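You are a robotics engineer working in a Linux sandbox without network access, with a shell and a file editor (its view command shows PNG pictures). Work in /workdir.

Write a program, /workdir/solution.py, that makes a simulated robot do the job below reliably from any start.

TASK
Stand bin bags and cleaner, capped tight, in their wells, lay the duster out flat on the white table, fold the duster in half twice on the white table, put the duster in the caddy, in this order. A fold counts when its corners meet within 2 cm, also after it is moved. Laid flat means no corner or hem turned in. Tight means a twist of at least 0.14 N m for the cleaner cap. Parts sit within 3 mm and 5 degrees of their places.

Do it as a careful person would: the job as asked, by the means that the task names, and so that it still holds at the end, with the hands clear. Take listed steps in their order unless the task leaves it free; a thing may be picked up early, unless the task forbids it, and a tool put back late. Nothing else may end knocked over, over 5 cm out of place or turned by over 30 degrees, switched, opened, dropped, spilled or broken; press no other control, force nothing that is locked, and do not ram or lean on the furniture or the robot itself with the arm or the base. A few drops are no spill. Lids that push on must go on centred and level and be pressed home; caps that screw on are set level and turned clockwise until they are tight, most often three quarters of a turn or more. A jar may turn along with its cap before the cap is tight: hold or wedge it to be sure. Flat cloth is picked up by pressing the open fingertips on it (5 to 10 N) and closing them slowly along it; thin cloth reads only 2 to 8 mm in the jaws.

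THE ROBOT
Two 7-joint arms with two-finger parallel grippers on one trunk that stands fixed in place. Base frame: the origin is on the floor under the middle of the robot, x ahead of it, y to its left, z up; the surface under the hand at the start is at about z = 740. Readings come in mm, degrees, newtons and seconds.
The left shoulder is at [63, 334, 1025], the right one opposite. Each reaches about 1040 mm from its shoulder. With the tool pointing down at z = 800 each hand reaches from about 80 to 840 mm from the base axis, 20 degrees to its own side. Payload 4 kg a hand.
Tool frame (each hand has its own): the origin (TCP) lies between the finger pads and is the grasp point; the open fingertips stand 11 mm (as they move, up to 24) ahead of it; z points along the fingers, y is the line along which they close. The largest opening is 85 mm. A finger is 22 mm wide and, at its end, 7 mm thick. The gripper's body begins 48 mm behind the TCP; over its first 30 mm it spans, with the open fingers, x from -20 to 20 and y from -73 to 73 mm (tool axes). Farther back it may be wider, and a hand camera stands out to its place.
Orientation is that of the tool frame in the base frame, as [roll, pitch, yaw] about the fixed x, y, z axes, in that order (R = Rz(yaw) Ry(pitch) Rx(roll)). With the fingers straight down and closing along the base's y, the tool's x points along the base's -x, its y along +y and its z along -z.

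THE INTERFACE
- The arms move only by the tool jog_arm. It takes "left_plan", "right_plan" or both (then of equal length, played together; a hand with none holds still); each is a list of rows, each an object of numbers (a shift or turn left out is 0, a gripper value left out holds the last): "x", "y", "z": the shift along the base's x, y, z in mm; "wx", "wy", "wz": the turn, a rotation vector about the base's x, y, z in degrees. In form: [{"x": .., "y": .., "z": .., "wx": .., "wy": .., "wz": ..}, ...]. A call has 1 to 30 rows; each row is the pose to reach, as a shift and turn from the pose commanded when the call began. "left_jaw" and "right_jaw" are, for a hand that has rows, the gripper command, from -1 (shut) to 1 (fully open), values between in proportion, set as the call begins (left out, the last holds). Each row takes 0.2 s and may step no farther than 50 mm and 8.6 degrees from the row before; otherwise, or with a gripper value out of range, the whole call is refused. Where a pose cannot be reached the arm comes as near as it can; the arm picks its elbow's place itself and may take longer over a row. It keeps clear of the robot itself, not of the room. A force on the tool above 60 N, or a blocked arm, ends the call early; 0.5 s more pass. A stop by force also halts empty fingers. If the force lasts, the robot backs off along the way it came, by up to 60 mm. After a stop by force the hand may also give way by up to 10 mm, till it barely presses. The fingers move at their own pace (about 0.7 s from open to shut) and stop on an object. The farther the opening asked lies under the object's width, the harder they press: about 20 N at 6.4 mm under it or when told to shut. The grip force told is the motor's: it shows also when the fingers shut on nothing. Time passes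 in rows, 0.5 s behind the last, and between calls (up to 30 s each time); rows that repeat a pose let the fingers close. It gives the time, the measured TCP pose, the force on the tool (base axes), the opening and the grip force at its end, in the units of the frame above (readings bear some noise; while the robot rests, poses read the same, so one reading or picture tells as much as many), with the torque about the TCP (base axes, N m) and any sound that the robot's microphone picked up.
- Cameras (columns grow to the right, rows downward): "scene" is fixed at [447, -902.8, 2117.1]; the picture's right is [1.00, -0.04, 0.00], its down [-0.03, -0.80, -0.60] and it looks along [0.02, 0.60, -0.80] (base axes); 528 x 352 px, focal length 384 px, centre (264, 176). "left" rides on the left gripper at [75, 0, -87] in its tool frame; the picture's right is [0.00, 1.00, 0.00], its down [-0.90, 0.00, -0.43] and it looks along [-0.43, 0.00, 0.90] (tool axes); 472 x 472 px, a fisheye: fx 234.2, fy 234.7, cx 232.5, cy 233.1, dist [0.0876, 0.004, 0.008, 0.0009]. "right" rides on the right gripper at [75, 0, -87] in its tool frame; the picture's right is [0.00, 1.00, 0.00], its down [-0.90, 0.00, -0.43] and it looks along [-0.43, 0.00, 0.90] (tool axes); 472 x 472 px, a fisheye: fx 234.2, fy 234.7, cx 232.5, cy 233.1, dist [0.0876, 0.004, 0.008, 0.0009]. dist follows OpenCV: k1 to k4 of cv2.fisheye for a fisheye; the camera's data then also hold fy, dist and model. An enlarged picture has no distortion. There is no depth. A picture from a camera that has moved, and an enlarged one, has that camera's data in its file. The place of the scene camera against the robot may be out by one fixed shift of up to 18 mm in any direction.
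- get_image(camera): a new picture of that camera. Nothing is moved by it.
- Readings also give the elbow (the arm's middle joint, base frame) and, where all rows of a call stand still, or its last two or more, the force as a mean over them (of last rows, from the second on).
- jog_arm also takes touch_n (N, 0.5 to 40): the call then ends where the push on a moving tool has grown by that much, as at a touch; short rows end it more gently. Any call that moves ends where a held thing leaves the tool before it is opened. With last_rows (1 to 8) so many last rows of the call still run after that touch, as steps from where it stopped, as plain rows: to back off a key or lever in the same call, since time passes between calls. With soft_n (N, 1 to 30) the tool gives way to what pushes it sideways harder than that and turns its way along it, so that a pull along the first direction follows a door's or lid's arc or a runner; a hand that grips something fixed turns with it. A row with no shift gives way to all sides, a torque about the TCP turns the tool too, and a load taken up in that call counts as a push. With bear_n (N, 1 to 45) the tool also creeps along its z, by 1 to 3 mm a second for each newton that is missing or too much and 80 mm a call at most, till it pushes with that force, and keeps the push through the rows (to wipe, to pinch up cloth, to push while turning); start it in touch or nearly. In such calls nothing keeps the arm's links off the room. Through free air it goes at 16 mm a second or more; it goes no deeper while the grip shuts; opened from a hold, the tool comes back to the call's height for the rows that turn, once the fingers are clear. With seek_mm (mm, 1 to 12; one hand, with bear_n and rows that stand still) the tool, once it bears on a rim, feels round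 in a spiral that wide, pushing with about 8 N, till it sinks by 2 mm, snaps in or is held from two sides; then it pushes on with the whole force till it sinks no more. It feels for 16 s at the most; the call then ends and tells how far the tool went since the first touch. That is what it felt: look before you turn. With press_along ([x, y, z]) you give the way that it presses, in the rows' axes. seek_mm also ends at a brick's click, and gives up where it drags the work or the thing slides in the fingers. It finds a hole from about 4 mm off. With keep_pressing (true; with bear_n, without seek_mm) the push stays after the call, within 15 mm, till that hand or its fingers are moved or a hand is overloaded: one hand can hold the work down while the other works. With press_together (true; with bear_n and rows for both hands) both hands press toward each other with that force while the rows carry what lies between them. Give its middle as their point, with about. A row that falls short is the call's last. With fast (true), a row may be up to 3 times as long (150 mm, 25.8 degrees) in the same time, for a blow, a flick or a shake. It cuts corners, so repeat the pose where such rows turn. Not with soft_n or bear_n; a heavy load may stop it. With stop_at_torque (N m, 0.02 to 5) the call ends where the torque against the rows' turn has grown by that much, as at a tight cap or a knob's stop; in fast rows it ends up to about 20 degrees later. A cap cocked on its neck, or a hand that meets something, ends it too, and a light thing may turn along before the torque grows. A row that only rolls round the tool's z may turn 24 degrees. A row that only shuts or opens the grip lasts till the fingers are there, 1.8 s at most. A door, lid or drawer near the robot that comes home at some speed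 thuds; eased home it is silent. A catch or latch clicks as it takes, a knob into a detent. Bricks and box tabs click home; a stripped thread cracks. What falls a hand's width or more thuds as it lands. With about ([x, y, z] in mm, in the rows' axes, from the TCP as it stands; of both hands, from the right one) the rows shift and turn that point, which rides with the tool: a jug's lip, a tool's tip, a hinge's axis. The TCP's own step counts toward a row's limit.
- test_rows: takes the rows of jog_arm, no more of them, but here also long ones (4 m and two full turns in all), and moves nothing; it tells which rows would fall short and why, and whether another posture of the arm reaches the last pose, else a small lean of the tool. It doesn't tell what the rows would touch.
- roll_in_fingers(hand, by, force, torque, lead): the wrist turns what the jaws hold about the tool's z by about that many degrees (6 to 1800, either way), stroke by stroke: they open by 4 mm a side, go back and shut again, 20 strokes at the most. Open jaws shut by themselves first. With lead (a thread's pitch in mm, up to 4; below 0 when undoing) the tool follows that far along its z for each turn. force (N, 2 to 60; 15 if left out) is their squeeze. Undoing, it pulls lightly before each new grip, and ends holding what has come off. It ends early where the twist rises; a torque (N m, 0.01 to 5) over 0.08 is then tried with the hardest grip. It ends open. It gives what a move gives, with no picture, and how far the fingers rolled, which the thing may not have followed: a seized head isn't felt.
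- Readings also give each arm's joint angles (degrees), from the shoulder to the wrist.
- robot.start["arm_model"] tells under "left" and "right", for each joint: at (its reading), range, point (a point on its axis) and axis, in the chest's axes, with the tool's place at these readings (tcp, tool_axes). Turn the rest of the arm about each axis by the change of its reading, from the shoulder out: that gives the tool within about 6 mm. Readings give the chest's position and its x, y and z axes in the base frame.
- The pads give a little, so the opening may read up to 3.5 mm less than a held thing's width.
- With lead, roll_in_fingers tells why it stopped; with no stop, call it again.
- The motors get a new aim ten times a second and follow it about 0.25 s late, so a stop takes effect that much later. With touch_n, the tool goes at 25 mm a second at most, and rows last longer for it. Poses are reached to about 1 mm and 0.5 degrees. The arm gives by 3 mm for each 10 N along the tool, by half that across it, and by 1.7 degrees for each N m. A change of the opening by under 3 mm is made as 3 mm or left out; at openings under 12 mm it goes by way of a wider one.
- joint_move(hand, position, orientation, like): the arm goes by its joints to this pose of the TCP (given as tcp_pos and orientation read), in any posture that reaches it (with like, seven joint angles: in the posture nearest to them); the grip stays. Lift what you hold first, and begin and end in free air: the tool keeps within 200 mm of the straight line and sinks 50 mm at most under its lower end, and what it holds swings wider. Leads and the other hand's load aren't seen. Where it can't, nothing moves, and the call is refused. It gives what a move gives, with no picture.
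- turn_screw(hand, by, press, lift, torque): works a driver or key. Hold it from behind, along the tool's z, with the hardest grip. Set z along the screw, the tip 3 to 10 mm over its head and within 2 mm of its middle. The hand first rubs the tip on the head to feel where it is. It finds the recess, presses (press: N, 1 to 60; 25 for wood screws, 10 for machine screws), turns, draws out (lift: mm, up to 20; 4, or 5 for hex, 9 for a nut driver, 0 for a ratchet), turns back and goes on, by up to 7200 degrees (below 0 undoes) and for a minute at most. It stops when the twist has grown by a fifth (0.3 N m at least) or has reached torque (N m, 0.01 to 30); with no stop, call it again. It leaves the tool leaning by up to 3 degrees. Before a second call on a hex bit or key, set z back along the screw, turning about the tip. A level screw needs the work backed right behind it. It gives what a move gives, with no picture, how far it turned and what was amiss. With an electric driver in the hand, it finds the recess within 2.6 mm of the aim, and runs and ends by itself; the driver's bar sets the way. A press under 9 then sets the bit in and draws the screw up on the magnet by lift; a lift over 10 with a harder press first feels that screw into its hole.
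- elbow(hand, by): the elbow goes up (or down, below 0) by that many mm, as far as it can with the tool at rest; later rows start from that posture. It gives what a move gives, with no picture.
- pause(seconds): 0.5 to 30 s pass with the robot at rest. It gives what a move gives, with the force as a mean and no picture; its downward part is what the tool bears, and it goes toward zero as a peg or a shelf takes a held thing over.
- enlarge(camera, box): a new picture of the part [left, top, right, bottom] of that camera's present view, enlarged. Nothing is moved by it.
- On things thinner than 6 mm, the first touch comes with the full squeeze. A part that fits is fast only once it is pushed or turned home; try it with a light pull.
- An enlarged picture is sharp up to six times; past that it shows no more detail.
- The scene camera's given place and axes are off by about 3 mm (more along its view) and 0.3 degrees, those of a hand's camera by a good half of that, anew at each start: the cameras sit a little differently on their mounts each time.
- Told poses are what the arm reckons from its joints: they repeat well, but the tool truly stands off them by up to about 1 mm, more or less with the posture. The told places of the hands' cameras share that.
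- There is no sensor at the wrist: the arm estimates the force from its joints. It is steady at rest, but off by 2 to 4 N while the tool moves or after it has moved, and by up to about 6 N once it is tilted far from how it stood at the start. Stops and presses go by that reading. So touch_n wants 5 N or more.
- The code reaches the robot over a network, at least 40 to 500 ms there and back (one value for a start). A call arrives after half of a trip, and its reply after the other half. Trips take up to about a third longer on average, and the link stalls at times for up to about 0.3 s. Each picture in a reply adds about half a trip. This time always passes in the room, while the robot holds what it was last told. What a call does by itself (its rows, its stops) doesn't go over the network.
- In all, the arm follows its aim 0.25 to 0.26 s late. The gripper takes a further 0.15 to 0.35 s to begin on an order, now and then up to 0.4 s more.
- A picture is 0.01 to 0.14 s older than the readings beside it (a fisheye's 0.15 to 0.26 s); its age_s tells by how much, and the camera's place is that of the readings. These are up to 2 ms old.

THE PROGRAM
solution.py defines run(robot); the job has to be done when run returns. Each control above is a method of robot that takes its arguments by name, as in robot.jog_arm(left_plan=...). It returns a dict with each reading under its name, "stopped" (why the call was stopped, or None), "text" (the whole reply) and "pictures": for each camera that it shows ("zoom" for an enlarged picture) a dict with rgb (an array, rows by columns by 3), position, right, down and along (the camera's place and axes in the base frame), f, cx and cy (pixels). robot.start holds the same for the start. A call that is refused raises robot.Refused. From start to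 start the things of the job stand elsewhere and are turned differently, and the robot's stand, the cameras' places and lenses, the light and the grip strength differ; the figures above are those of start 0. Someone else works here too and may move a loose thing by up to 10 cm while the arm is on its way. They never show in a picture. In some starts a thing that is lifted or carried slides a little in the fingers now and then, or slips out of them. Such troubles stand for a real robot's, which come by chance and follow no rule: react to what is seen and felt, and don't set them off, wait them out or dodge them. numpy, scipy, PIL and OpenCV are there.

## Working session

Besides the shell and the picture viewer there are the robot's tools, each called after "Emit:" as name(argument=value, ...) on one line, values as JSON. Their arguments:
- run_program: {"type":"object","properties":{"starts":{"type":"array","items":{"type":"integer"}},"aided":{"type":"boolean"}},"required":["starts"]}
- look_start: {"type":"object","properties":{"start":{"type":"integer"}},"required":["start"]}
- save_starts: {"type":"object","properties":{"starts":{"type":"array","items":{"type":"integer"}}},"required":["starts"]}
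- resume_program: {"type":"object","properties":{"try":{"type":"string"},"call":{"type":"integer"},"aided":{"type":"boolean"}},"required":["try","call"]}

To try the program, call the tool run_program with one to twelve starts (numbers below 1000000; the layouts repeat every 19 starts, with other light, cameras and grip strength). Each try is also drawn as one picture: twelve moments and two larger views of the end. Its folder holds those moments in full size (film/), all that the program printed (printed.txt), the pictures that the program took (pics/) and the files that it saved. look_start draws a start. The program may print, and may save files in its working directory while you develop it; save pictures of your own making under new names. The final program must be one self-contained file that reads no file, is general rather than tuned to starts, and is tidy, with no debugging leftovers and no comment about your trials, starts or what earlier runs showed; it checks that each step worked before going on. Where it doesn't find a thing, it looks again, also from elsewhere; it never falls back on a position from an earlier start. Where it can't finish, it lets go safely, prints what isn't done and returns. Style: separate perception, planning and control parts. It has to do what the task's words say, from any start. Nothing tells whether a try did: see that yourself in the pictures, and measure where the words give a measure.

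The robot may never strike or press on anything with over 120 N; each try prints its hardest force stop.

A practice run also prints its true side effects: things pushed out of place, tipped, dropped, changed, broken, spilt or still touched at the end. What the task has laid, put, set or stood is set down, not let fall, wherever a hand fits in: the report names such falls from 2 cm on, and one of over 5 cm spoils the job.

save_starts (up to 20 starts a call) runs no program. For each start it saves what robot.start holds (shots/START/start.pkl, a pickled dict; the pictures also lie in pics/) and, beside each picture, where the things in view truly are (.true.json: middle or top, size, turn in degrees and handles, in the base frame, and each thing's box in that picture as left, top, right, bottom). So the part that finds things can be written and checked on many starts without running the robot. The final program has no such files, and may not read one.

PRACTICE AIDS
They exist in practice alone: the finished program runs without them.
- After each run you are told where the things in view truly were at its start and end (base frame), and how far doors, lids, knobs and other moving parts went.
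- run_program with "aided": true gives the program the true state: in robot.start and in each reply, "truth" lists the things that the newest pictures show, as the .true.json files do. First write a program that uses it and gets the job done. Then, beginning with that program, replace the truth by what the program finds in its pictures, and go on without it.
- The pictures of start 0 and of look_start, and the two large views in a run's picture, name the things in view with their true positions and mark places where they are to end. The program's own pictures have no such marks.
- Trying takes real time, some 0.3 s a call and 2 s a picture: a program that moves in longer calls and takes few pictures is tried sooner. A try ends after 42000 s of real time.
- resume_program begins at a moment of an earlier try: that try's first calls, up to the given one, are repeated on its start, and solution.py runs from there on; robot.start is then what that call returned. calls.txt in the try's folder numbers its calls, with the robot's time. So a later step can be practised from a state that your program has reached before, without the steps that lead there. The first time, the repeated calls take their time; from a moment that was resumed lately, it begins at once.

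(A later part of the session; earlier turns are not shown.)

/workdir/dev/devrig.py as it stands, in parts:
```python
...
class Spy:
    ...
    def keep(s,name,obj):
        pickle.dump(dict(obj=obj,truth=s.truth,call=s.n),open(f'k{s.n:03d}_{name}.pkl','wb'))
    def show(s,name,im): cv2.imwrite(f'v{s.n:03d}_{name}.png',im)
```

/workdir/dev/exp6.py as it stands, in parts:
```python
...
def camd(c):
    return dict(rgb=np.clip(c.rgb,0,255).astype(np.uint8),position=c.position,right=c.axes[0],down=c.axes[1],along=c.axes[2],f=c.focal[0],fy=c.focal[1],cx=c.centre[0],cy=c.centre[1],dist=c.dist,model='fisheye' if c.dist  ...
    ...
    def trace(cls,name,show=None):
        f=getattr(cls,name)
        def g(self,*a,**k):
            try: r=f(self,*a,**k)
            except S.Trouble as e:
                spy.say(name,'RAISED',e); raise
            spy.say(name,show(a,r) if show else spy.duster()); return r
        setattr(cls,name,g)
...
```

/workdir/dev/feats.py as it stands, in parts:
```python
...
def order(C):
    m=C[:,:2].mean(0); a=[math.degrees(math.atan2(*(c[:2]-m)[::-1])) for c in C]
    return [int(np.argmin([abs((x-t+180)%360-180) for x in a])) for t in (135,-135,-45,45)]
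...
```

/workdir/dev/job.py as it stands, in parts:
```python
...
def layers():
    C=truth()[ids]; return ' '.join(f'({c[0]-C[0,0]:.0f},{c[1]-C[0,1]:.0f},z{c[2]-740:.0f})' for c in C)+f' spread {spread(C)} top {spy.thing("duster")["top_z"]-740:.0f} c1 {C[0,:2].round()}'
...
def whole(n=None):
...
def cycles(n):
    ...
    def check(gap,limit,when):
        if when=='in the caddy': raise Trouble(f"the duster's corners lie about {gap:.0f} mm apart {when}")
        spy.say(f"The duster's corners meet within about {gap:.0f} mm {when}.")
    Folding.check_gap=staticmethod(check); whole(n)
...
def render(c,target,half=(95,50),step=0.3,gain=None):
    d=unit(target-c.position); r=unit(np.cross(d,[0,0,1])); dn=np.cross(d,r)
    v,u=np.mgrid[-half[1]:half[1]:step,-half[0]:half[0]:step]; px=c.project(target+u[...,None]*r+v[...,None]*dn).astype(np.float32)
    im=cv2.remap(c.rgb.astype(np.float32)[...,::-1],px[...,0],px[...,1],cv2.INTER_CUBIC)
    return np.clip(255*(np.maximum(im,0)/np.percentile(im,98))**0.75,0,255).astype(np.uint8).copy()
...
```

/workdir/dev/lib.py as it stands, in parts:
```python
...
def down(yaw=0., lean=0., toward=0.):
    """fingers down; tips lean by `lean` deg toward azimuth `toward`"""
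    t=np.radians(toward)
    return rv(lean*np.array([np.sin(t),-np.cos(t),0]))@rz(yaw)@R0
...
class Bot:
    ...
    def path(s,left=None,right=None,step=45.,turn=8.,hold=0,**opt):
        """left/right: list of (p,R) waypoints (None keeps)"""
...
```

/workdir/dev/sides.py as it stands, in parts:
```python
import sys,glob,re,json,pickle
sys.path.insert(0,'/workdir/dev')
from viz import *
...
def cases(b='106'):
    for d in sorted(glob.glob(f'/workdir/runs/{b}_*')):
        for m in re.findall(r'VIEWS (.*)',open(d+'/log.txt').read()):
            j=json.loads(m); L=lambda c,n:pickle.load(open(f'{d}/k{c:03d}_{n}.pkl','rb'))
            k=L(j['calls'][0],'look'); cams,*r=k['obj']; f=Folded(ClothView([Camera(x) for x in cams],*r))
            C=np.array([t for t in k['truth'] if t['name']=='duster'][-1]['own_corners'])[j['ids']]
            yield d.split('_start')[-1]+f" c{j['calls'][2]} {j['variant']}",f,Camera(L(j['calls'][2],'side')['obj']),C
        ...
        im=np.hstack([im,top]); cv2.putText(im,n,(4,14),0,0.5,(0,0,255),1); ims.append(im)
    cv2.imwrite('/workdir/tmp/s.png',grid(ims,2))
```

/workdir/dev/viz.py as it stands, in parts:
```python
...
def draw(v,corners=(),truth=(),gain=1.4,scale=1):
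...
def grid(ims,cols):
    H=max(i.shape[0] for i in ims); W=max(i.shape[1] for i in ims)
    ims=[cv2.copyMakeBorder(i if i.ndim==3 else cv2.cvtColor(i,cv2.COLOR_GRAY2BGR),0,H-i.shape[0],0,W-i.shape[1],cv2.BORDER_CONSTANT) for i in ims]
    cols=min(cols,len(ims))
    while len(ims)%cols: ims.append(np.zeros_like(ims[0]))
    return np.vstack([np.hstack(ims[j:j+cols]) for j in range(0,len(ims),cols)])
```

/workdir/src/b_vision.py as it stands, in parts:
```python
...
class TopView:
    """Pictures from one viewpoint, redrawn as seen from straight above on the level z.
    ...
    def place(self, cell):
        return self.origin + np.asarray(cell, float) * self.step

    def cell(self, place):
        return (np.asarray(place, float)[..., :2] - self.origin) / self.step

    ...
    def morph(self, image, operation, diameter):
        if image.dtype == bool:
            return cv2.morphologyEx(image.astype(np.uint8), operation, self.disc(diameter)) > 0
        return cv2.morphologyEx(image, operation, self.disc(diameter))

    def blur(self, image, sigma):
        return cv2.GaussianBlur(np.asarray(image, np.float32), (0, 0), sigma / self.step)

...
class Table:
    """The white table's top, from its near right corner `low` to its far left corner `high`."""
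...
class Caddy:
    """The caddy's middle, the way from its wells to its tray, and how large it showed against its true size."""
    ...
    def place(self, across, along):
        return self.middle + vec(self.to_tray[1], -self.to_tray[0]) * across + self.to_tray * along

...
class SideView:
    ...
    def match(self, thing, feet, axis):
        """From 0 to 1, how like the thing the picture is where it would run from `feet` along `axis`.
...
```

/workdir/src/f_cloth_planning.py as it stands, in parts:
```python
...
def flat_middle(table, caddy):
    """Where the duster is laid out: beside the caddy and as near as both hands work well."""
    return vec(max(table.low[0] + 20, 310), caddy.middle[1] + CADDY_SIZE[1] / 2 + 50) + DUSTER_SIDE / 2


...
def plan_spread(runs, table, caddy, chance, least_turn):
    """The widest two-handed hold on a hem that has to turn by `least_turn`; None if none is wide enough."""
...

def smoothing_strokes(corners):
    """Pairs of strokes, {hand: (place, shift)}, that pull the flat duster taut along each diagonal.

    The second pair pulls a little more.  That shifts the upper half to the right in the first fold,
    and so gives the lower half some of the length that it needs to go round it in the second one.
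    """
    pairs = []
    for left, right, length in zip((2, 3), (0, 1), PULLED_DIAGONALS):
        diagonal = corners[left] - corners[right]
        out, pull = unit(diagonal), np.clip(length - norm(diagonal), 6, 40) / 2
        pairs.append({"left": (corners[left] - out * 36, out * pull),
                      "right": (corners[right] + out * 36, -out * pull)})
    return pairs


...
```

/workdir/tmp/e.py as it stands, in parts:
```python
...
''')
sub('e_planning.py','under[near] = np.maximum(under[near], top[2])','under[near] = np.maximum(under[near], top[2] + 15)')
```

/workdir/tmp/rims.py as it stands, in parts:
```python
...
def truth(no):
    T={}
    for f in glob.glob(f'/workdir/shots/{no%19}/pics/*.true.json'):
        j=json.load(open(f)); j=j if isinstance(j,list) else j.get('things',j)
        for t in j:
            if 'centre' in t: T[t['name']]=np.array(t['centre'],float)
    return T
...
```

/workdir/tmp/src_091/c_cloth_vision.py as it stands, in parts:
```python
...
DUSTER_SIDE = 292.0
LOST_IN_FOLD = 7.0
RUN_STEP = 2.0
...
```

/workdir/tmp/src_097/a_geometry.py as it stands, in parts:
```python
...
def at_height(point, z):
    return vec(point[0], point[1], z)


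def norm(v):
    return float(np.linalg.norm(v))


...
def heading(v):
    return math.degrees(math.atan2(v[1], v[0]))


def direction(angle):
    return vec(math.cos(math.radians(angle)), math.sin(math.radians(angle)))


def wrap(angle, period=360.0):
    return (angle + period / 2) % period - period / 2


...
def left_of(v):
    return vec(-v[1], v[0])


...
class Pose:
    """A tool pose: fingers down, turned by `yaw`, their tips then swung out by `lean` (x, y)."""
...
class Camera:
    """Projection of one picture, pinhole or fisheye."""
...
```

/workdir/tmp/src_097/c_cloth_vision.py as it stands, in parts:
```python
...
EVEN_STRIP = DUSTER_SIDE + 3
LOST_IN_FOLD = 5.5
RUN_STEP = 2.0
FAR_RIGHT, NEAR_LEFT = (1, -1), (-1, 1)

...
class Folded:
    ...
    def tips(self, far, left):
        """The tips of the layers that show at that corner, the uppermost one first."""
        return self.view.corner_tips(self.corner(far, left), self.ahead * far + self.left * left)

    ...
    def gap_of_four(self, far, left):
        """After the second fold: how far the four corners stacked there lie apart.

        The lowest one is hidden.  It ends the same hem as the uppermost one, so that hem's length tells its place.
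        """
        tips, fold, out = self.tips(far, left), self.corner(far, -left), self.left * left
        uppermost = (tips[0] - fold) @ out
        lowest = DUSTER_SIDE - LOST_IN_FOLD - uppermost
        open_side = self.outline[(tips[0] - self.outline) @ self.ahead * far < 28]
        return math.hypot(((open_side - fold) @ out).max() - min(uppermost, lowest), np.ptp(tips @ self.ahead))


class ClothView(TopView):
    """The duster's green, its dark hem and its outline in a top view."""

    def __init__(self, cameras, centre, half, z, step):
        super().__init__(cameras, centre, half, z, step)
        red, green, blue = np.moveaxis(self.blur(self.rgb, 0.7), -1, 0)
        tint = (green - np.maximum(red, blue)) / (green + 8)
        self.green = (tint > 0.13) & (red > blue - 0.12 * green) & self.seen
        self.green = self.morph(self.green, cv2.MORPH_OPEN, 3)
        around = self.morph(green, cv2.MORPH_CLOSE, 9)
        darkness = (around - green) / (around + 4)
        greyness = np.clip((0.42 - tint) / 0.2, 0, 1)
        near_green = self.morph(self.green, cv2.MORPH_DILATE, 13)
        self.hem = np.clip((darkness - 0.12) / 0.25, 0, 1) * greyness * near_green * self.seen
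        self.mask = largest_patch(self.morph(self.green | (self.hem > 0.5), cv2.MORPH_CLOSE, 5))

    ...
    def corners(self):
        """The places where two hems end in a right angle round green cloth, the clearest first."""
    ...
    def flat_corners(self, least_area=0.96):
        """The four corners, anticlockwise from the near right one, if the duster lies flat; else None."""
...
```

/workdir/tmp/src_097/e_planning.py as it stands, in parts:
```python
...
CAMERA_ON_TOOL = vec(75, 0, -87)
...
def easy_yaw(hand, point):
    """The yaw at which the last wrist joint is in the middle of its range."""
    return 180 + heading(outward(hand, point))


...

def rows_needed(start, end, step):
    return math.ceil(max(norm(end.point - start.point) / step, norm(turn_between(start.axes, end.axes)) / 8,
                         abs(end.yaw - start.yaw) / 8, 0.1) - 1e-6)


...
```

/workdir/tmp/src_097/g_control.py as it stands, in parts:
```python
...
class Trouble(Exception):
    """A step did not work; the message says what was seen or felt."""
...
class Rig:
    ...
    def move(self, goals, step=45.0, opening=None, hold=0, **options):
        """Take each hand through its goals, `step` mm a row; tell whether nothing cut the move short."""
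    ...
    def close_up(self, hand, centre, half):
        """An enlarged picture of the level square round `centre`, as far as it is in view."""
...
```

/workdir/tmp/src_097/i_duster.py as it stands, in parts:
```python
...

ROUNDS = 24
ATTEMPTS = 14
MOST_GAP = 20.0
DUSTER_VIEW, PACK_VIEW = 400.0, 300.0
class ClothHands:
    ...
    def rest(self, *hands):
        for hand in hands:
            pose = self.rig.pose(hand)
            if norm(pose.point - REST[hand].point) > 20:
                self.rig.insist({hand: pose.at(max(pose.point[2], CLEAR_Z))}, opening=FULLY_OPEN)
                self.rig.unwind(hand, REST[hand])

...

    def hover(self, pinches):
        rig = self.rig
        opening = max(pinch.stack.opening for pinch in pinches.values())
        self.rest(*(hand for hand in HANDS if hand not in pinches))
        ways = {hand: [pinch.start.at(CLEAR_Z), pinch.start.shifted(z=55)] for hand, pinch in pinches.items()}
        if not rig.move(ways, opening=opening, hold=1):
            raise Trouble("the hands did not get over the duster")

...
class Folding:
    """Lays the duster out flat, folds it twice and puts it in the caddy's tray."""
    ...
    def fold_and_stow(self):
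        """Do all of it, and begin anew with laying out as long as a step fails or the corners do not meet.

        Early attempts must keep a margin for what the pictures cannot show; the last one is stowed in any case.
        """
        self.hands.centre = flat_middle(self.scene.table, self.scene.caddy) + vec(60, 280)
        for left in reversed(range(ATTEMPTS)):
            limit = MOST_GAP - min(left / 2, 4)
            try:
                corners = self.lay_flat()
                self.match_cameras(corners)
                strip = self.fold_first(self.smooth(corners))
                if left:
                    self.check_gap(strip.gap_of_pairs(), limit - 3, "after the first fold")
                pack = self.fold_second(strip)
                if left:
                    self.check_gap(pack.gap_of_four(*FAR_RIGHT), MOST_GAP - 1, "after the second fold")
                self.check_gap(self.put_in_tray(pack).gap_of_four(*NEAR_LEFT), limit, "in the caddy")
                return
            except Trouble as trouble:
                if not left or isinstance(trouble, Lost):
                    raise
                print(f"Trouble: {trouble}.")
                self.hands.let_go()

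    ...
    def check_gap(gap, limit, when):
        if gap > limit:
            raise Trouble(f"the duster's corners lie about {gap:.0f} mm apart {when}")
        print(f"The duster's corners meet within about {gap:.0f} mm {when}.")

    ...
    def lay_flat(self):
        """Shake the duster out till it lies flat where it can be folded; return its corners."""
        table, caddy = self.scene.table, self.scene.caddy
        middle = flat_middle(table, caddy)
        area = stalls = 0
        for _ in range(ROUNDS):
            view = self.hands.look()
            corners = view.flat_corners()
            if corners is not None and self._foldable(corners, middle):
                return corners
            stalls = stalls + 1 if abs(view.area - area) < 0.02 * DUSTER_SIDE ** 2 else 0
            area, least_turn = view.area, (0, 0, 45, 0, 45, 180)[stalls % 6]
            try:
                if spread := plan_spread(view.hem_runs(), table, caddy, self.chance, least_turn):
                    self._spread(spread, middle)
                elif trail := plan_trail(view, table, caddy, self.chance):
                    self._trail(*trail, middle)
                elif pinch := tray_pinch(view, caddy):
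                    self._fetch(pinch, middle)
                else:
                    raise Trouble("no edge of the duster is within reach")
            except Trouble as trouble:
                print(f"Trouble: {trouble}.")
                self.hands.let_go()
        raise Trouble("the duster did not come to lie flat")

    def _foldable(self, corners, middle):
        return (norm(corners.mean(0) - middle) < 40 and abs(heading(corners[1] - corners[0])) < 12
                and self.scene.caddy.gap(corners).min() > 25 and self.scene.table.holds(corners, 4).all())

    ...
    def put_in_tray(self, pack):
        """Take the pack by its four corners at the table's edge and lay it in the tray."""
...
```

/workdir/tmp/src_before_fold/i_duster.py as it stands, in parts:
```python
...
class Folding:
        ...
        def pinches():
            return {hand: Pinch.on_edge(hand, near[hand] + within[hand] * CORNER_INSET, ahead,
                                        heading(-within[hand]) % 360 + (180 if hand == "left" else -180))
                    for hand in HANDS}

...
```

```bash
cd /workdir && cat > tmp/t.py <<'E'
import sys; sys.path.insert(0,'/workdir/dev')
from sides import *
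ims=[]
for n,skew,corner,cd in pickle.load(open('/workdir/tmp/sides.pkl','rb'))[:56]:
    c=Camera.__new__(Camera); c.__dict__=cd; ahead=direction(skew); left=left_of(ahead)
    v=ClothView([c],corner,70,CADDY_FLOOR_Z+4,0.7)
    places=v.place(np.argwhere(v.green&v.mask)); x,y=places@ahead,places@left
    edge=np.array(ndimage.maximum(y,(x.max()-x).astype(int),range(60)))
    steps=np.flatnonzero(edge[3:]-edge[:-3]>4); short=max(steps,default=0)
    s=f'{n} x{short:.0f}'
    im=draw(v,(),(),gain=1.5)
    for i,e in enumerate(edge):
        p=v.cell(ahead*(x.max()-i)+left*e)[::-1]; cv2.circle(im,(int(p[0]),int(p[1])),3 if i==short else 0,(0,0,255),-1)
    im=im[:150]; cv2.putText(im,s,(2,145),0,0.42,(0,0,255),1); ims.append(im)
cv2.imwrite('/workdir/tmp/s.png',grid(ims,8))
E
python3 tmp/t.py
```

```text
(no output)
```

View /workdir/tmp/s.png

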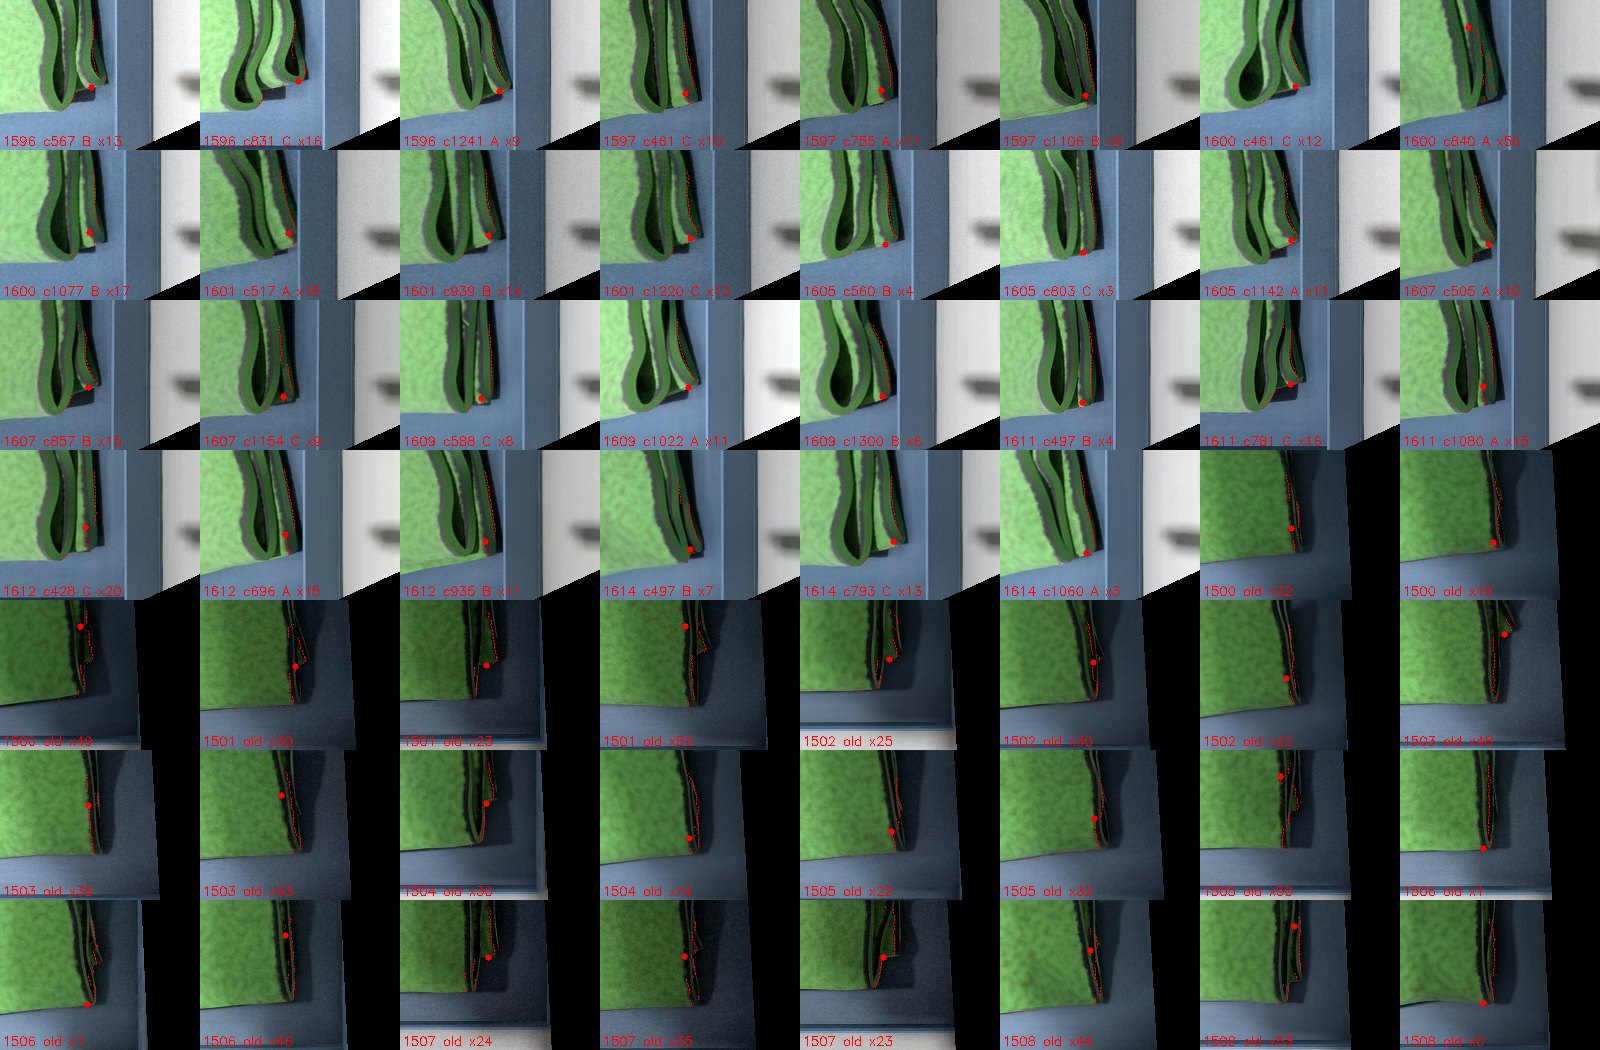

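```bash
cd /workdir && cat > tmp/t.py <<'E'
import sys; sys.path.insert(0,'/workdir/dev')
from sides import *
ims=[]
for n,f,c,C in cases():
    ahead,left=f.ahead,f.left
    v=TopView([c],f.corner(1,1),(70,45),CADDY_FLOOR_Z+10,0.4)
    red,green,blue=np.moveaxis(v.blur(v.rgb,0.7),-1,0)
    places=v.place(np.argwhere(v.morph(green>1.12*np.maximum(red,blue)+2,cv2.MORPH_OPEN,2))); x,y=places@ahead,places@left
    edge=np.array(ndimage.maximum(y,(x.max()-x).astype(int),range(60)))
    steps=np.flatnonzero(edge[3:]-edge[:-3]>4); short=max(steps,default=0)
    t=f.tips(1,1)
    s=f'{n} x{short:.0f} y{(t[3]-t[0])@left:.0f}'
    im=draw(v,(),(),gain=1.5)
    for i,e in enumerate(edge):
        p=v.cell(ahead*(x.max()-i)+left*e)[::-1]; cv2.circle(im,(int(p[0]),int(p[1])),3 if i==short else 0,(0,0,255),-1)
    im=im[20:225]; cv2.putText(im,s,(2,200),0,0.42,(0,0,255),1); ims.append(im)
cv2.imwrite('/workdir/tmp/s.png',grid(ims,6))
E
python3 tmp/t.py
```

```text
(no output)
```

View /workdir/tmp/s.png

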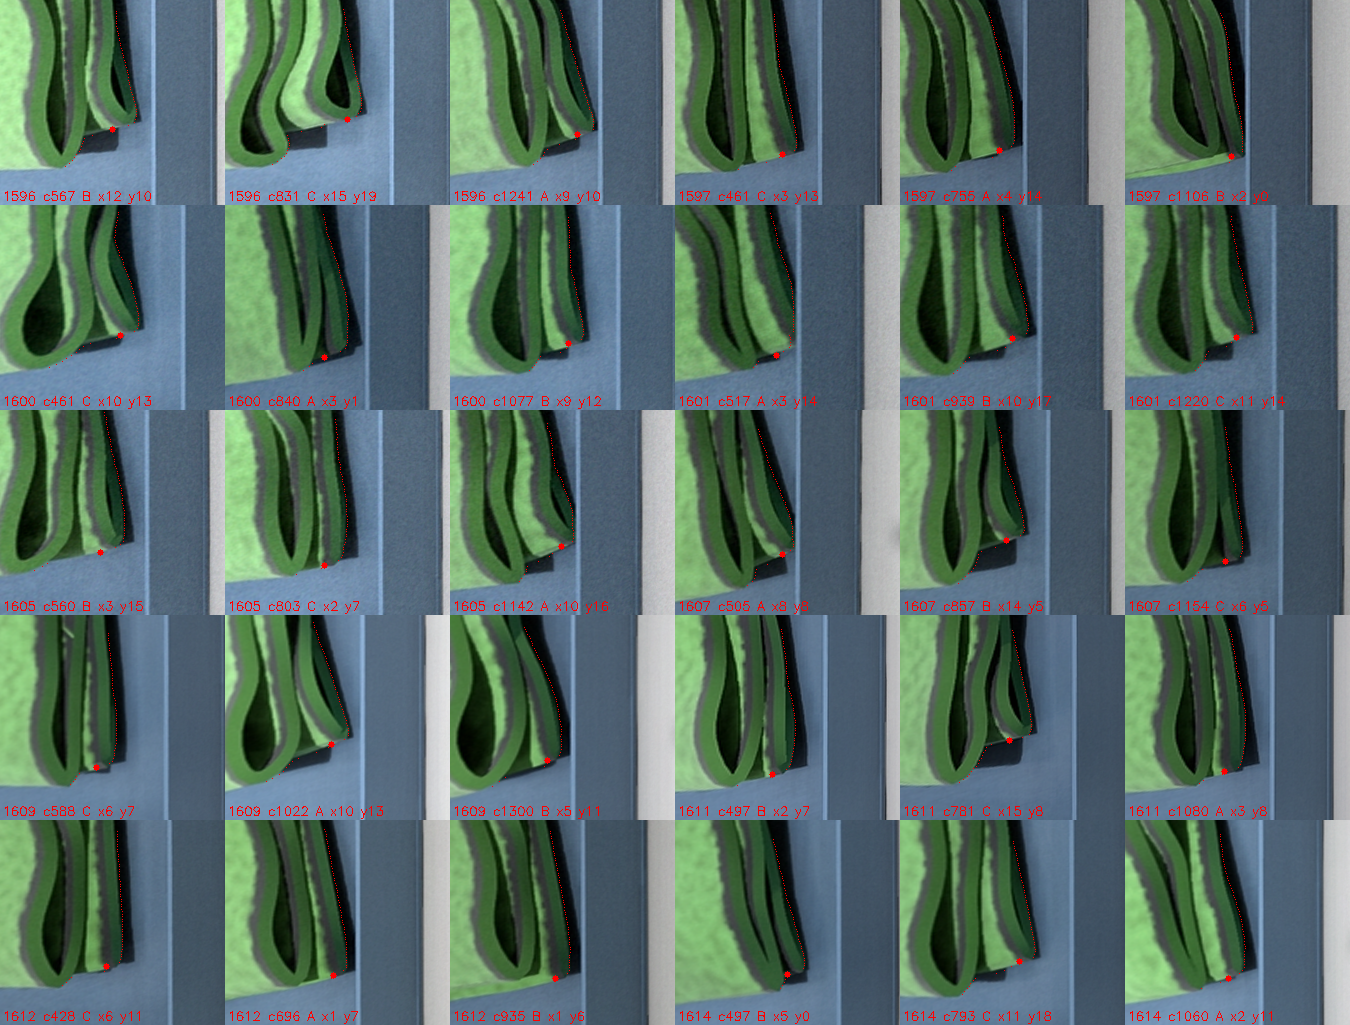

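```bash
cd /workdir && python3 - <<'E'
import sys
sys.path.insert(0,'dev'); from ed import sub
sub('c_cloth_vision.py','LOST_IN_FOLD = 5.5','LOST_IN_FOLD = 7.0')
sub('c_cloth_vision.py','FAR_RIGHT, NEAR_LEFT = (1, -1), (-1, 1)','FAR_RIGHT, FAR_LEFT, NEAR_LEFT = (1, -1), (1, 1), (-1, 1)')
sub('c_cloth_vision.py','''np.ptp(tips @ self.ahead))


class ClothView''','''np.ptp(tips @ self.ahead))

    def gap_of_creases(self, camera):
        """In the tray: how far the two ends of the first fold's crease lie apart.

        The camera looks aslant at the open side, where the lower end shows as the last step in the outline.
        """
        view = TopView([camera], self.corner(*FAR_LEFT), (70, 45), CADDY_FLOOR_Z + 10, 0.4)
        red, green, blue = np.moveaxis(view.blur(view.rgb, 0.7), -1, 0)
        places = view.place(np.argwhere(view.morph(green > 1.12 * np.maximum(red, blue) + 2, cv2.MORPH_OPEN, 2)))
        x, y = places @ self.ahead, places @ self.left
        outline = np.array(ndimage.maximum(y, (x.max() - x).astype(int), range(60)))
        short = max(np.flatnonzero(outline[3:] - outline[:-3] > 4), default=0)
        upper, *_, lower = self.tips(*FAR_LEFT)
        return math.hypot(short, (lower - upper) @ self.left)


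class ClothView''')
sub('e_planning.py','''def rows_needed(''','''def slanting_pose(hand, target, way, distance):
    """A pose whose camera looks at `target` along the heading `way`, halfway between level and straight down."""
    easy = easy_yaw(hand, target)
    pose = Pose(target, easy + wrap(way - easy), direction(way) * 45)
    return replace(pose, point=target - pose.axes @ (CAMERA_ON_TOOL + vec(0, 0, distance)))


def rows_needed(''')
sub('i_duster.py','''    def hover(self, pinches):''','''    def look_aslant(self, pack):
        """A sharp picture of the open side of the pack in the tray, from opposite its creased corner."""
        corner, middle = pack.corner(*FAR_LEFT), (pack.corner(*FAR_LEFT) + pack.corner(*NEAR_LEFT)) / 2
        pose = slanting_pose("left", at_height(corner, pack.view.z), heading(-pack.left), PACK_VIEW)
        self.rest("right")
        self.rig.move({"left": [pose.at(CLEAR_Z), pose]}, hold=2)
        camera = self.rig.close_up("left", at_height(middle, pack.view.z), (100, 45))
        self.rest("left")
        return camera

    def hover(self, pinches):''')
sub('i_duster.py','min(left / 2, 4)','min(left / 2, 3)')
sub('i_duster.py','''MOST_GAP - 1, "after the second fold")
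                self.check_gap(self.put_in_tray(pack).gap_of_four(*NEAR_LEFT), limit, "in the caddy")
''','''MOST_GAP - 1, "after the second fold")
                pack = self.put_in_tray(pack)
                self.check_gap(pack.gap_of_four(*NEAR_LEFT), limit, "in the caddy")
                self.check_gap(pack.gap_of_creases(self.hands.look_aslant(pack)), limit + 1, "at the creased end")
''')
E
cat > tmp/t6.py <<'E'
import pickle,numpy as np,math
np.set_printoptions(precision=2,suppress=True,linewidth=200)
R=pickle.load(open('/workdir/tmp/feats.pkl','rb'))
d2=lambda C:max(np.linalg.norm(a-b) for a in C for b in C)
P=[(a,b) for a,b in zip(R,R[1:]) if a['kind']=='second' and b['kind']=='caddy' and a['run']==b['run']]
est=lambda r,l=7:math.hypot(r['most']-min(r['up'],292-l-r['up']),r['px'])
for par in (0,1):
    Q=[p for p in P if p[0]['par']==par]; A=[p for p in Q if p[0]['first']<=14 and est(p[0])<=19 and est(p[1])<=17]
    print(par,len(Q),'true ok',np.mean([max(d2(a['T']),d2(b['T']))<=20 for a,b in Q]).round(2),'acc',len(A),sorted(round(max(d2(a['T']),d2(b['T']))) for a,b in A),'3D',sorted(round(d2(b['C'])) for a,b in A))
rows=[r for r in pickle.load(open('/workdir/tmp/rows.pkl','rb')) if 'smooth' in r]
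n=lambda v:np.linalg.norm(v[:2])
dg=lambda C:[n(C[2]-C[0]),n(C[3]-C[1])]
sd=lambda C:np.mean([n(C[i]-C[i-1]) for i in range(4)])
y=np.array([r['par'] for r in rows]); rng=np.random.default_rng(0)
for name,F in (('flat',lambda r:dg(r['flat'])),('smooth',lambda r:dg(r['smooth'])),('both',lambda r:dg(r['flat'])+dg(r['smooth'])),('both+sides',lambda r:dg(r['flat'])+dg(r['smooth'])+[sd(r['flat']),sd(r['smooth'])])):
  for noise in (0,1.5):
    X=np.array([F(r) for r in rows]); X=X+rng.normal(0,noise,X.shape); A=np.c_[X-X.mean(0),np.ones(len(X))]; w=np.linalg.lstsq(A,y,rcond=None)[0]; print(name,noise,len(y),w,(((A@w)>.5)==y).mean().round(2))
E
python3 tmp/t6.py
```

```text
0 55 true ok 0.91 acc 31 [10, 11, 11, 12, 12, 12, 12, 13, 13, 13, 13, 13, 13, 13, 13, 14, 14, 14, 14, 14, 14, 14, 14, 15, 15, 15, 16, 16, 17, 19, 22] 3D [17, 17, 18, 18, 18, 19, 19, 19, 19, 19, 19, 20, 20, 21, 21, 21, 22, 22, 23, 23, 23, 24, 24, 24, 25, 25, 25, 27, 29, 30, 30]
1 55 true ok 0.64 acc 12 [11, 12, 13, 14, 15, 15, 15, 16, 17, 19, 20, 22] 3D [19, 20, 21, 24, 25, 25, 26, 27, 28, 30, 31, 35]
flat 0 146 [ 0.04 -0.05  0.55] 0.82
flat 1.5 146 [ 0.04 -0.05  0.55] 0.81
smooth 0 146 [-0.06 -0.1   0.55] 0.78
smooth 1.5 146 [-0.05 -0.07  0.55] 0.74
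both 0 146 [ 0.04 -0.03 -0.05 -0.06  0.55] 0.87
both 1.5 146 [ 0.03 -0.03 -0.03 -0.04  0.55] 0.84
both+sides 0 146 [  0.34   0.29   4.31   4.62  -0.88 -12.78   0.55] 0.93
both+sides 1.5 146 [ 0.03 -0.03 -0.04 -0.04  0.01 -0.02  0.55] 0.84
```

```bash
cd /workdir && cat > tmp/t7.py <<'E'
import sys,glob,re,json,numpy as np,math
from collections import Counter
E=[];times=[]
for d in sorted(glob.glob('/workdir/runs/*/log.txt')):
    b=int(d.split('/')[3][:3])
    if b<85: continue
    last=None; pend=None; n=0; t0=None
    for l in open(d):
        m=re.match(r'\[(\d+) t=(\d+) r=(\d+)\] (.*)',l)
        if not m: continue
        c,t,r,s=int(m.group(1)),int(m.group(2)),int(m.group(3)),m.group(4)
        if s.startswith('RIGID') or 'corners lie about' in s: t0=r; n=0; kind=s[:5] if s[0]=='R' else s.split('apart')[1]
        if s.startswith('look area'):
            last=float(s.split()[2])
            if pend and 'after' not in pend: pend['after']=last
            else: pend=None
        if s.startswith('_spread span'):
            w=s.split(); pend=dict(run=d.split('/')[3],c=c,before=last,span=int(w[2]),side=int(w[4]),turn=int(w[6]),flat=False); E.append(pend); n+=1
        if s.startswith('_trail'): pend=None; n+=1
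        if 'FLAT' in s:
            if pend: pend['flat']=True
            if t0 is not None: times.append((kind,n,r-t0)); t0=None
for lo,hi in ((0,20),(20,45),(45,70),(70,100)):
    Q=[e for e in E if e['before'] and e['before']>0.85 and lo<=abs(e['turn'])<hi and e['span']>215 and 'after' in e]
    print(lo,hi,len(Q),'flat',np.mean([e['flat'] for e in Q]).round(2),'area>.95',np.mean([e['after']>.95 for e in Q]).round(2),Counter((e['side'],e['turn']>0,e['flat']) for e in Q) if lo>60 else '')
for k in set(t[0] for t in times):
    T=np.array([t[1:] for t in times if t[0]==k]); print(k,len(T),T.mean(0).round(),T.max(0))
E
python3 tmp/t7.py; grep -E "^\[" runs/106_start1612/log.txt | grep -E "FLAT|corners (lie|meet)|RIGID" | cut -c1-90
```

```text
0 20 155 flat 0.74 area>.95 0.92 
20 45 2 flat 1.0 area>.95 1.0 
45 70 0 flat nan area>.95 nan 
70 100 22 flat 0.68 area>.95 1.0 Counter({(-1, True, True): 7, (1, False, True): 3, (-1, False, True): 3, (1, True, True): 2, (-1, False, False): 2, (1, False, False): 2, (-1, True, False): 2, (1, True, False): 1})
RIGID 80 [  7. 732.] [  18 1991]
 after the second fold. 23 [  9. 996.] [  18 1760]
 in the caddy. 74 [  7. 935.] [  19 2049]
[198 t=372 r=338] RIGID Table(low=array([ 398., -610.]), high=array([978., 590.])) Caddy(m
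[289 t=540 r=721] lay_flat FLAT pred a 2 b -8 diag 412 408 sides [297, 283, 287, 293] top 
[348 t=663 r=952] The duster's corners meet within about 13 mm after the first fold.
[376 t=727 r=1050] The duster's corners meet within about 16 mm after the second fold.
[428 t=845 r=1277] Trouble: the duster's corners lie about 17 mm apart in the caddy.
[569 t=1127 r=1974] lay_flat FLAT pred a 5 b -1 diag 413 416 sides [298, 289, 292, 293] to
[616 t=1227 r=2154] The duster's corners meet within about 10 mm after the first fold.
[644 t=1289 r=2243] The duster's corners meet within about 11 mm after the second fold.
[696 t=1407 r=2476] Trouble: the duster's corners lie about 15 mm apart in the caddy.
[807 t=1624 r=3004] lay_flat FLAT pred a 6 b 2 diag 414 420 sides [297, 297, 293, 293] top
[854 t=1724 r=3224] The duster's corners meet within about 8 mm after the first fold.
[882 t=1786 r=3327] The duster's corners meet within about 12 mm after the second fold.
[935 t=1905 r=3564] Trouble: the duster's corners lie about 22 mm apart in the caddy.
numpy/_core/fromnumeric.py:3860: RuntimeWarning: Mean of empty slice.
  return _methods._mean(a, axis=axis, dtype=dtype,
numpy/_core/_methods.py:144: RuntimeWarning: invalid value encountered in scalar divide
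  ret = ret.dtype.type(ret / rcount)
```

```bash
cd /workdir && cat > tmp/t8.py <<'E'
import sys; sys.path.insert(0,'/workdir/dev')
from feats import *
E=[]
for d in sorted(glob.glob('/workdir/runs/*/log.txt')):
    b=int(d.split('/')[3][:3])
    if b<85: continue
    pend=None
    for l in open(d):
        m=re.match(r'\[(\d+) t=(\d+) r=(\d+)\] (.*)',l)
        if not m: continue
        c,s=int(m.group(1)),m.group(4)
        if s.startswith('look area'):
            if pend and float(s.split()[2])>0.95:
                k=pickle.load(open(f'{d[:-8]}/k{c:03d}_look.pkl','rb')); cams,*r=k['obj']
                C=np.array([t for t in k['truth'] if t['name']=='duster'][-1]['own_corners']); o=order(C); ids=[o[1],o[2],o[3],o[0]]
                v=ClothView([Camera(x) for x in cams],*r); F=v.flat_corners()
                if F is not None: E.append(dict(pend,F=F,C=C[ids],par=ids[3]%2,out=v.outline()))
            pend=None
        if s.startswith('_spread span'):
            w=s.split(); pend=dict(run=d.split('/')[3],c=c,span=int(w[2]),side=int(w[4]),turn=int(w[6]))
pickle.dump(E,open('/workdir/tmp/flats.pkl','wb'))
E
time python3 tmp/t8.py; cat > tmp/t9.py <<'E'
import pickle,numpy as np
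np.set_printoptions(precision=2,suppress=True,linewidth=200)
E=pickle.load(open('/workdir/tmp/flats.pkl','rb')); n=lambda v:np.linalg.norm(v[:2])
df=lambda C:n(C[3]-C[1])-n(C[2]-C[0])
for side in (1,-1):
  for lo,hi in ((-100,-45),(-45,45),(45,100)):
    for p in (0,1):
        Q=[e for e in E if e['side']==side and lo<=e['turn']<hi and e['par']==p]
        if Q: A=np.array([(df(e['F']),df(e['C'])) for e in Q]); print(side,lo,hi,p,len(Q),A.mean(0),A.std(0))
y=np.array([e['par'] for e in E]); d=np.array([df(e['F']) for e in E])
for th in (-1,0,1,2,3,4): print(th,(d[y==0]>th).mean().round(2),(d[y==1]>th).mean().round(2))
E
python3 tmp/t9.py
```

```text
1 -100 -45 0 2 [-2.51 -1.33] [2.33 0.12]
1 -100 -45 1 3 [-7.29 -4.71] [0.67 1.25]
1 -45 45 0 40 [3.96 5.99] [4.17 4.32]
1 -45 45 1 48 [-3.72 -3.64] [5.08 5.41]
1 45 100 0 6 [2.79 3.75] [3.56 5.08]
1 45 100 1 4 [-3.53 -4.78] [1.54 3.46]
-1 -100 -45 0 4 [3.74 4.66] [3.21 3.93]
-1 -100 -45 1 7 [-2.18 -1.68] [4.06 6.11]
-1 -45 45 0 37 [3.84 3.81] [5.2  5.74]
-1 -45 45 1 41 [-4.2  -4.34] [4.77 5.4 ]
-1 45 100 0 11 [6.84 6.7 ] [5.1  4.77]
-1 45 100 1 9 [-2.34 -3.75] [3.34 4.72]
-1 0.85 0.27
0 0.82 0.17
1 0.76 0.12
2 0.64 0.1
3 0.59 0.08
4 0.49 0.06
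real	2m5.545s
user	1m59.030s
sys	0m7.478s
```

```bash
cd /workdir && cat > tmp/t10.py <<'E'
import sys; sys.path.insert(0,'/workdir/dev')
from feats import *
ch=np.random.default_rng(0)
for x in (200,250,300,350,400):
  for y in (-660,-610,-560,-510):
    table=Table(vec(x,y),vec(x,y)+TABLE_SIZE); caddy=Caddy(table.low+vec(270,290),vec(0,1),1.); m=flat_middle(table,caddy); out=[]
    for k in range(6):
        a=ch.normal(0,2.5); mm=m+ch.normal(0,9,2); C=[mm+direction(a+t)*206.5 for t in (-135,-45,45,135)]
        runs=[np.linspace(C[i],C[(i+1)%4],146) for i in range(4)]
        s=plan_spread(runs,table,caddy,ch,45); out.append(None if s is None else (round(s.span),s.side,round(s.turn),round(s.pinches['left'].pin[1]-mm[1])))
    print(x,y,out)
E
python3 tmp/t10.py; grep -l "did not get over" runs/09*/log.txt runs/10*/log.txt runs/09*/printed.txt runs/089*/printed.txt | while read f; do echo $f $(grep -c "Trouble.*did not get over" $f); grep -B1 -m1 "did not get over" $f | head -1 | cut -c1-500; done
```

```text
200 -660 [(242, 1, 90, 101), (242, 1, 88, 105), (242, -1, -87, 106), (242, 1, 87, 107), (242, -1, -89, 102), (242, -1, 89, -98)]
200 -610 [(242, -1, 87, -93), (242, 1, 87, 107), (242, 1, 89, 102), (242, -1, -89, 103), (242, -1, 90, -100), (242, 1, -87, -93)]
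200 -560 [(242, -1, -89, 102), (242, -1, 86, -91), (242, 1, 90, 101), (242, -1, -87, 106), (242, 1, -89, -97), (242, -1, 88, -96)]
200 -510 [(242, 1, 90, 99), (242, -1, 89, -99), (242, 1, -84, -87), (242, 1, 91, 98), (242, 1, -88, -95), (192, -1, -84, 112)]
250 -660 [(242, 1, 90, 100), (242, -1, 89, -98), (242, -1, -89, 101), (242, 1, 87, 107), (242, -1, -89, 102), (242, -1, -88, 103)]
250 -610 [(242, 1, 90, 101), (242, -1, 89, -97), (242, -1, -90, 100), (242, -1, -90, 101), (242, -1, -87, 107), (242, 1, -89, -98)]
250 -560 [(242, 1, -89, -98), (242, 1, 88, 104), (242, 1, -87, -94), (242, 1, 92, 96), (242, 1, 90, 100), (242, -1, -89, 103)]
250 -510 [(242, 1, 93, 94), (242, -1, 89, -98), (217, 1, -85, -89), (242, -1, 89, -98), (242, 1, 92, 96), (242, 1, 89, 102)]
300 -660 [(242, 1, 89, 102), (242, -1, -87, 106), (242, -1, -89, 101), (242, -1, -86, 108), (242, -1, 89, -99), (242, 1, -88, -96)]
300 -610 [(242, 1, -89, -98), (242, 1, 89, 101), (242, -1, -89, 103), (242, -1, -89, 101), (242, 1, 89, 102), (242, -1, -87, 106)]
300 -560 [(242, -1, -83, 115), (242, 1, -86, -92), (242, -1, -90, 101), (242, -1, -90, 101), (242, 1, 87, 106), (242, 1, 89, 103)]
300 -510 [(242, 1, -88, -96), (242, 1, -87, -94), (242, 1, 91, 98), (242, 1, 91, 98), (242, 1, 90, 101), (242, 1, 92, 96)]
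350 -660 [(242, -1, 88, -96), (242, 1, 87, 106), (242, 1, 90, 101), (242, -1, -86, 109), (242, -1, -89, 103), (242, 1, -89, -98)]
350 -610 [(242, 1, -86, -91), (242, 1, -90, -100), (242, -1, 89, -98), (242, 1, 88, 105), (242, -1, 89, -97), (242, -1, 87, -94)]
350 -560 [(242, 1, 92, 96), (242, 1, 92, 95), (242, 1, 93, 93), (242, 1, 93, 94), (242, -1, 88, -96), (242, 1, 91, 99)]
350 -510 [(242, 1, 90, 101), (242, 1, 91, 98), (242, 1, 88, 105), (242, 1, 92, 97), (242, -1, 86, -92), (242, 1, 88, 104)]
400 -660 [(242, 1, 94, 91), (242, 1, 90, 99), (242, 1, -90, -101), (242, 1, 88, 104), (242, 1, 95, 90), (242, 1, 90, 99)]
400 -610 [(242, 1, -90, -101), (242, 1, 91, 98), (242, 1, 89, 103), (242, 1, 91, 98), (242, 1, 91, 98), (242, 1, 93, 94)]
400 -560 [(242, 1, -88, -96), (242, 1, -85, -90), (242, 1, -88, -96), (242, 1, 90, 99), (242, 1, 91, 98), (242, 1, -86, -91)]
400 -510 [(242, 1, -88, -96), (242, 1, 93, 94), (242, 1, -90, -100), (242, -1, 89, -98), (242, -1, 89, -99), (242, 1, 92, 95)]
runs/091_start1123/log.txt 5
    c745 t=1349.9 jog_arm left_jaw=0.22 right_jaw=0.22 |l n=18 p=[361.7,-4.2,962.2] f=[-0.4,-2.6,0.6] tz=0.05 o=52.5 g=0.0 j=[27,27,-31,92,15,66,-62] |r n=18 p=[569.1,-21.1,960.4] f=[-1.6,-1.2,0.7] tz=0.09 o=52.5 g=0.1 j=[40,44,19,59,-13,80,-30] !! left hand out of reach, approached as far as the arm can: row 13 (row 13: the arm would meet the other arm; short by 16.0 mm and 1.0 degrees) # [[629,138,743],[489,149,743],[376,-35,743],[590,-42,743]] open=0.67 top=778
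runs/100_start1509/log.txt 5
    c334 t=610.5 jog_arm left_jaw=0.22 right_jaw=0.22 |l n=19 p=[339.2,-33.3,962.0] f=[1.1,0.0,-0.2] tz=0.0 o=52.3 g=0.1 j=[31,28,-33,90,16,66,-67] |r n=19 p=[589.5,-49.7,960.0] f=[-0.7,3.7,-2.2] tz=0.0 o=51.9 g=0.2 j=[36,44,18,58,-13,80,-20] !! left hand out of reach, approached as far as the arm can: row 14 (row 14: the arm would meet the other arm; short by 15.0 mm and 1.0 degrees) # [[318,220,751],[537,189,743],[613,-69,749],[316,-68,744]] open=0.89 top=770
runs/106_start1601/log.txt 1
    c1052 t=1824.1 jog_arm left_jaw=0.22 right_jaw=0.22 |l n=20 p=[398.9,-66.5,965.0] f=[0.7,0.4,0.4] tz=0.04 o=52.0 g=0.0 j=[34,36,-27,76,16,73,-65] |r n=20 p=[648.7,-113.5,960.9] f=[-0.2,0.1,-2.2] tz=0.1 o=52.0 g=0.0 j=[23,48,8,48,-6,84,-17] !! left hand out of reach, approached as far as the arm can: row 15 (row 15: the arm would meet the other arm; short by 38.0 mm and 1.0 degrees) # [[384,162,752],[676,158,743],[671,-134,743],[377,-124,747]] open=1.0 top=755
runs/089_start109/printed.txt 2
Trouble: the duster is not between the fingers.
runs/089_start111/printed.txt 5
Done: stand the cleaner in its well.
```

```bash
cd /workdir && python3 - <<'E'
import sys
sys.path.insert(0,'dev'); from ed import sub
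sub('f_cloth_planning.py','''def smoothing_strokes(''','''def wants_quarter_turn(corners):
    """Whether the flat duster would fold more evenly if it lay turned by a quarter.

    Its weave makes it lie a little longer along one diagonal, which should run from the near left to the far right.
    """
    return norm(corners[3] - corners[1]) < norm(corners[2] - corners[0]) + 1


def smoothing_strokes(''')
sub('i_duster.py','''        area = stalls = 0
''','''        area = stalls = turns = 0
''')
sub('i_duster.py','''            if corners is not None and self._foldable(corners, middle):
                return corners
            stalls = stalls + 1 if abs(view.area - area) < 0.02 * DUSTER_SIDE ** 2 else 0
            area, least_turn = view.area, (0, 0, 45, 0, 45, 180)[stalls % 6]
''','''            stalls = stalls + 1 if abs(view.area - area) < 0.02 * DUSTER_SIDE ** 2 else 0
            area, least_turn = view.area, (0, 0, 45, 0, 45, 180)[stalls % 6]
            if corners is not None and turns < MOST_TURNS and wants_quarter_turn(corners):
                turns, stalls, least_turn = turns + 1, 0, 45
            elif corners is not None and self._foldable(corners, middle):
                return corners
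''')
sub('i_duster.py','''ROUNDS = 24
''','''ROUNDS = 28
MOST_TURNS = 4
''')
E
cat >> dev/job.py <<'E'
def aslant_trace(a,c):
    spy.keep('side',camd(c)); f=a[0]; t=at_height((f.corner(1,1)+f.corner(-1,1))/2,756)
    im=np.hstack([render(c,t,(95,40)),cv2.resize(draw(f.view,(),truth(),gain=1.2),(267,267))]); cv2.putText(im,f'{spy.no} c{spy.n} cr {f.gap_of_creases(c):.0f} {layers()}',(4,14),0,0.5,(0,0,255),1); spy.show('tray',im)
    return f'creases {f.gap_of_creases(c):.1f}'
trace(ClothHands,'look_aslant',aslant_trace)
def turning(k,n):
    old=S.wants_quarter_turn; left=[k]; S.MOST_TURNS=k+4; S.ROUNDS=40
    def w(c):
        r=old(c); spy.say('WANTS',r,round(norm(c[3]-c[1])-norm(c[2]-c[0]),1),'par',order(truth())[0]%2)
        left[0]-=1; return r or left[0]>=0
    S.wants_quarter_turn=w
    def check(gap,limit,when):
        spy.say(f"The duster's corners meet within about {gap:.0f} mm {when}.")
        if 'creased' in when: raise Trouble('again')
    Folding.check_gap=staticmethod(check); whole(n)
E
cat > tmp/trials.py <<'E'
exec(open('/workdir/dev/job.py').read())
turning(3,1)
E
sh dev/build.sh; sh dev/stub.sh; awk 'length>120' src/*.py
```

```text
2248 solution.py
```

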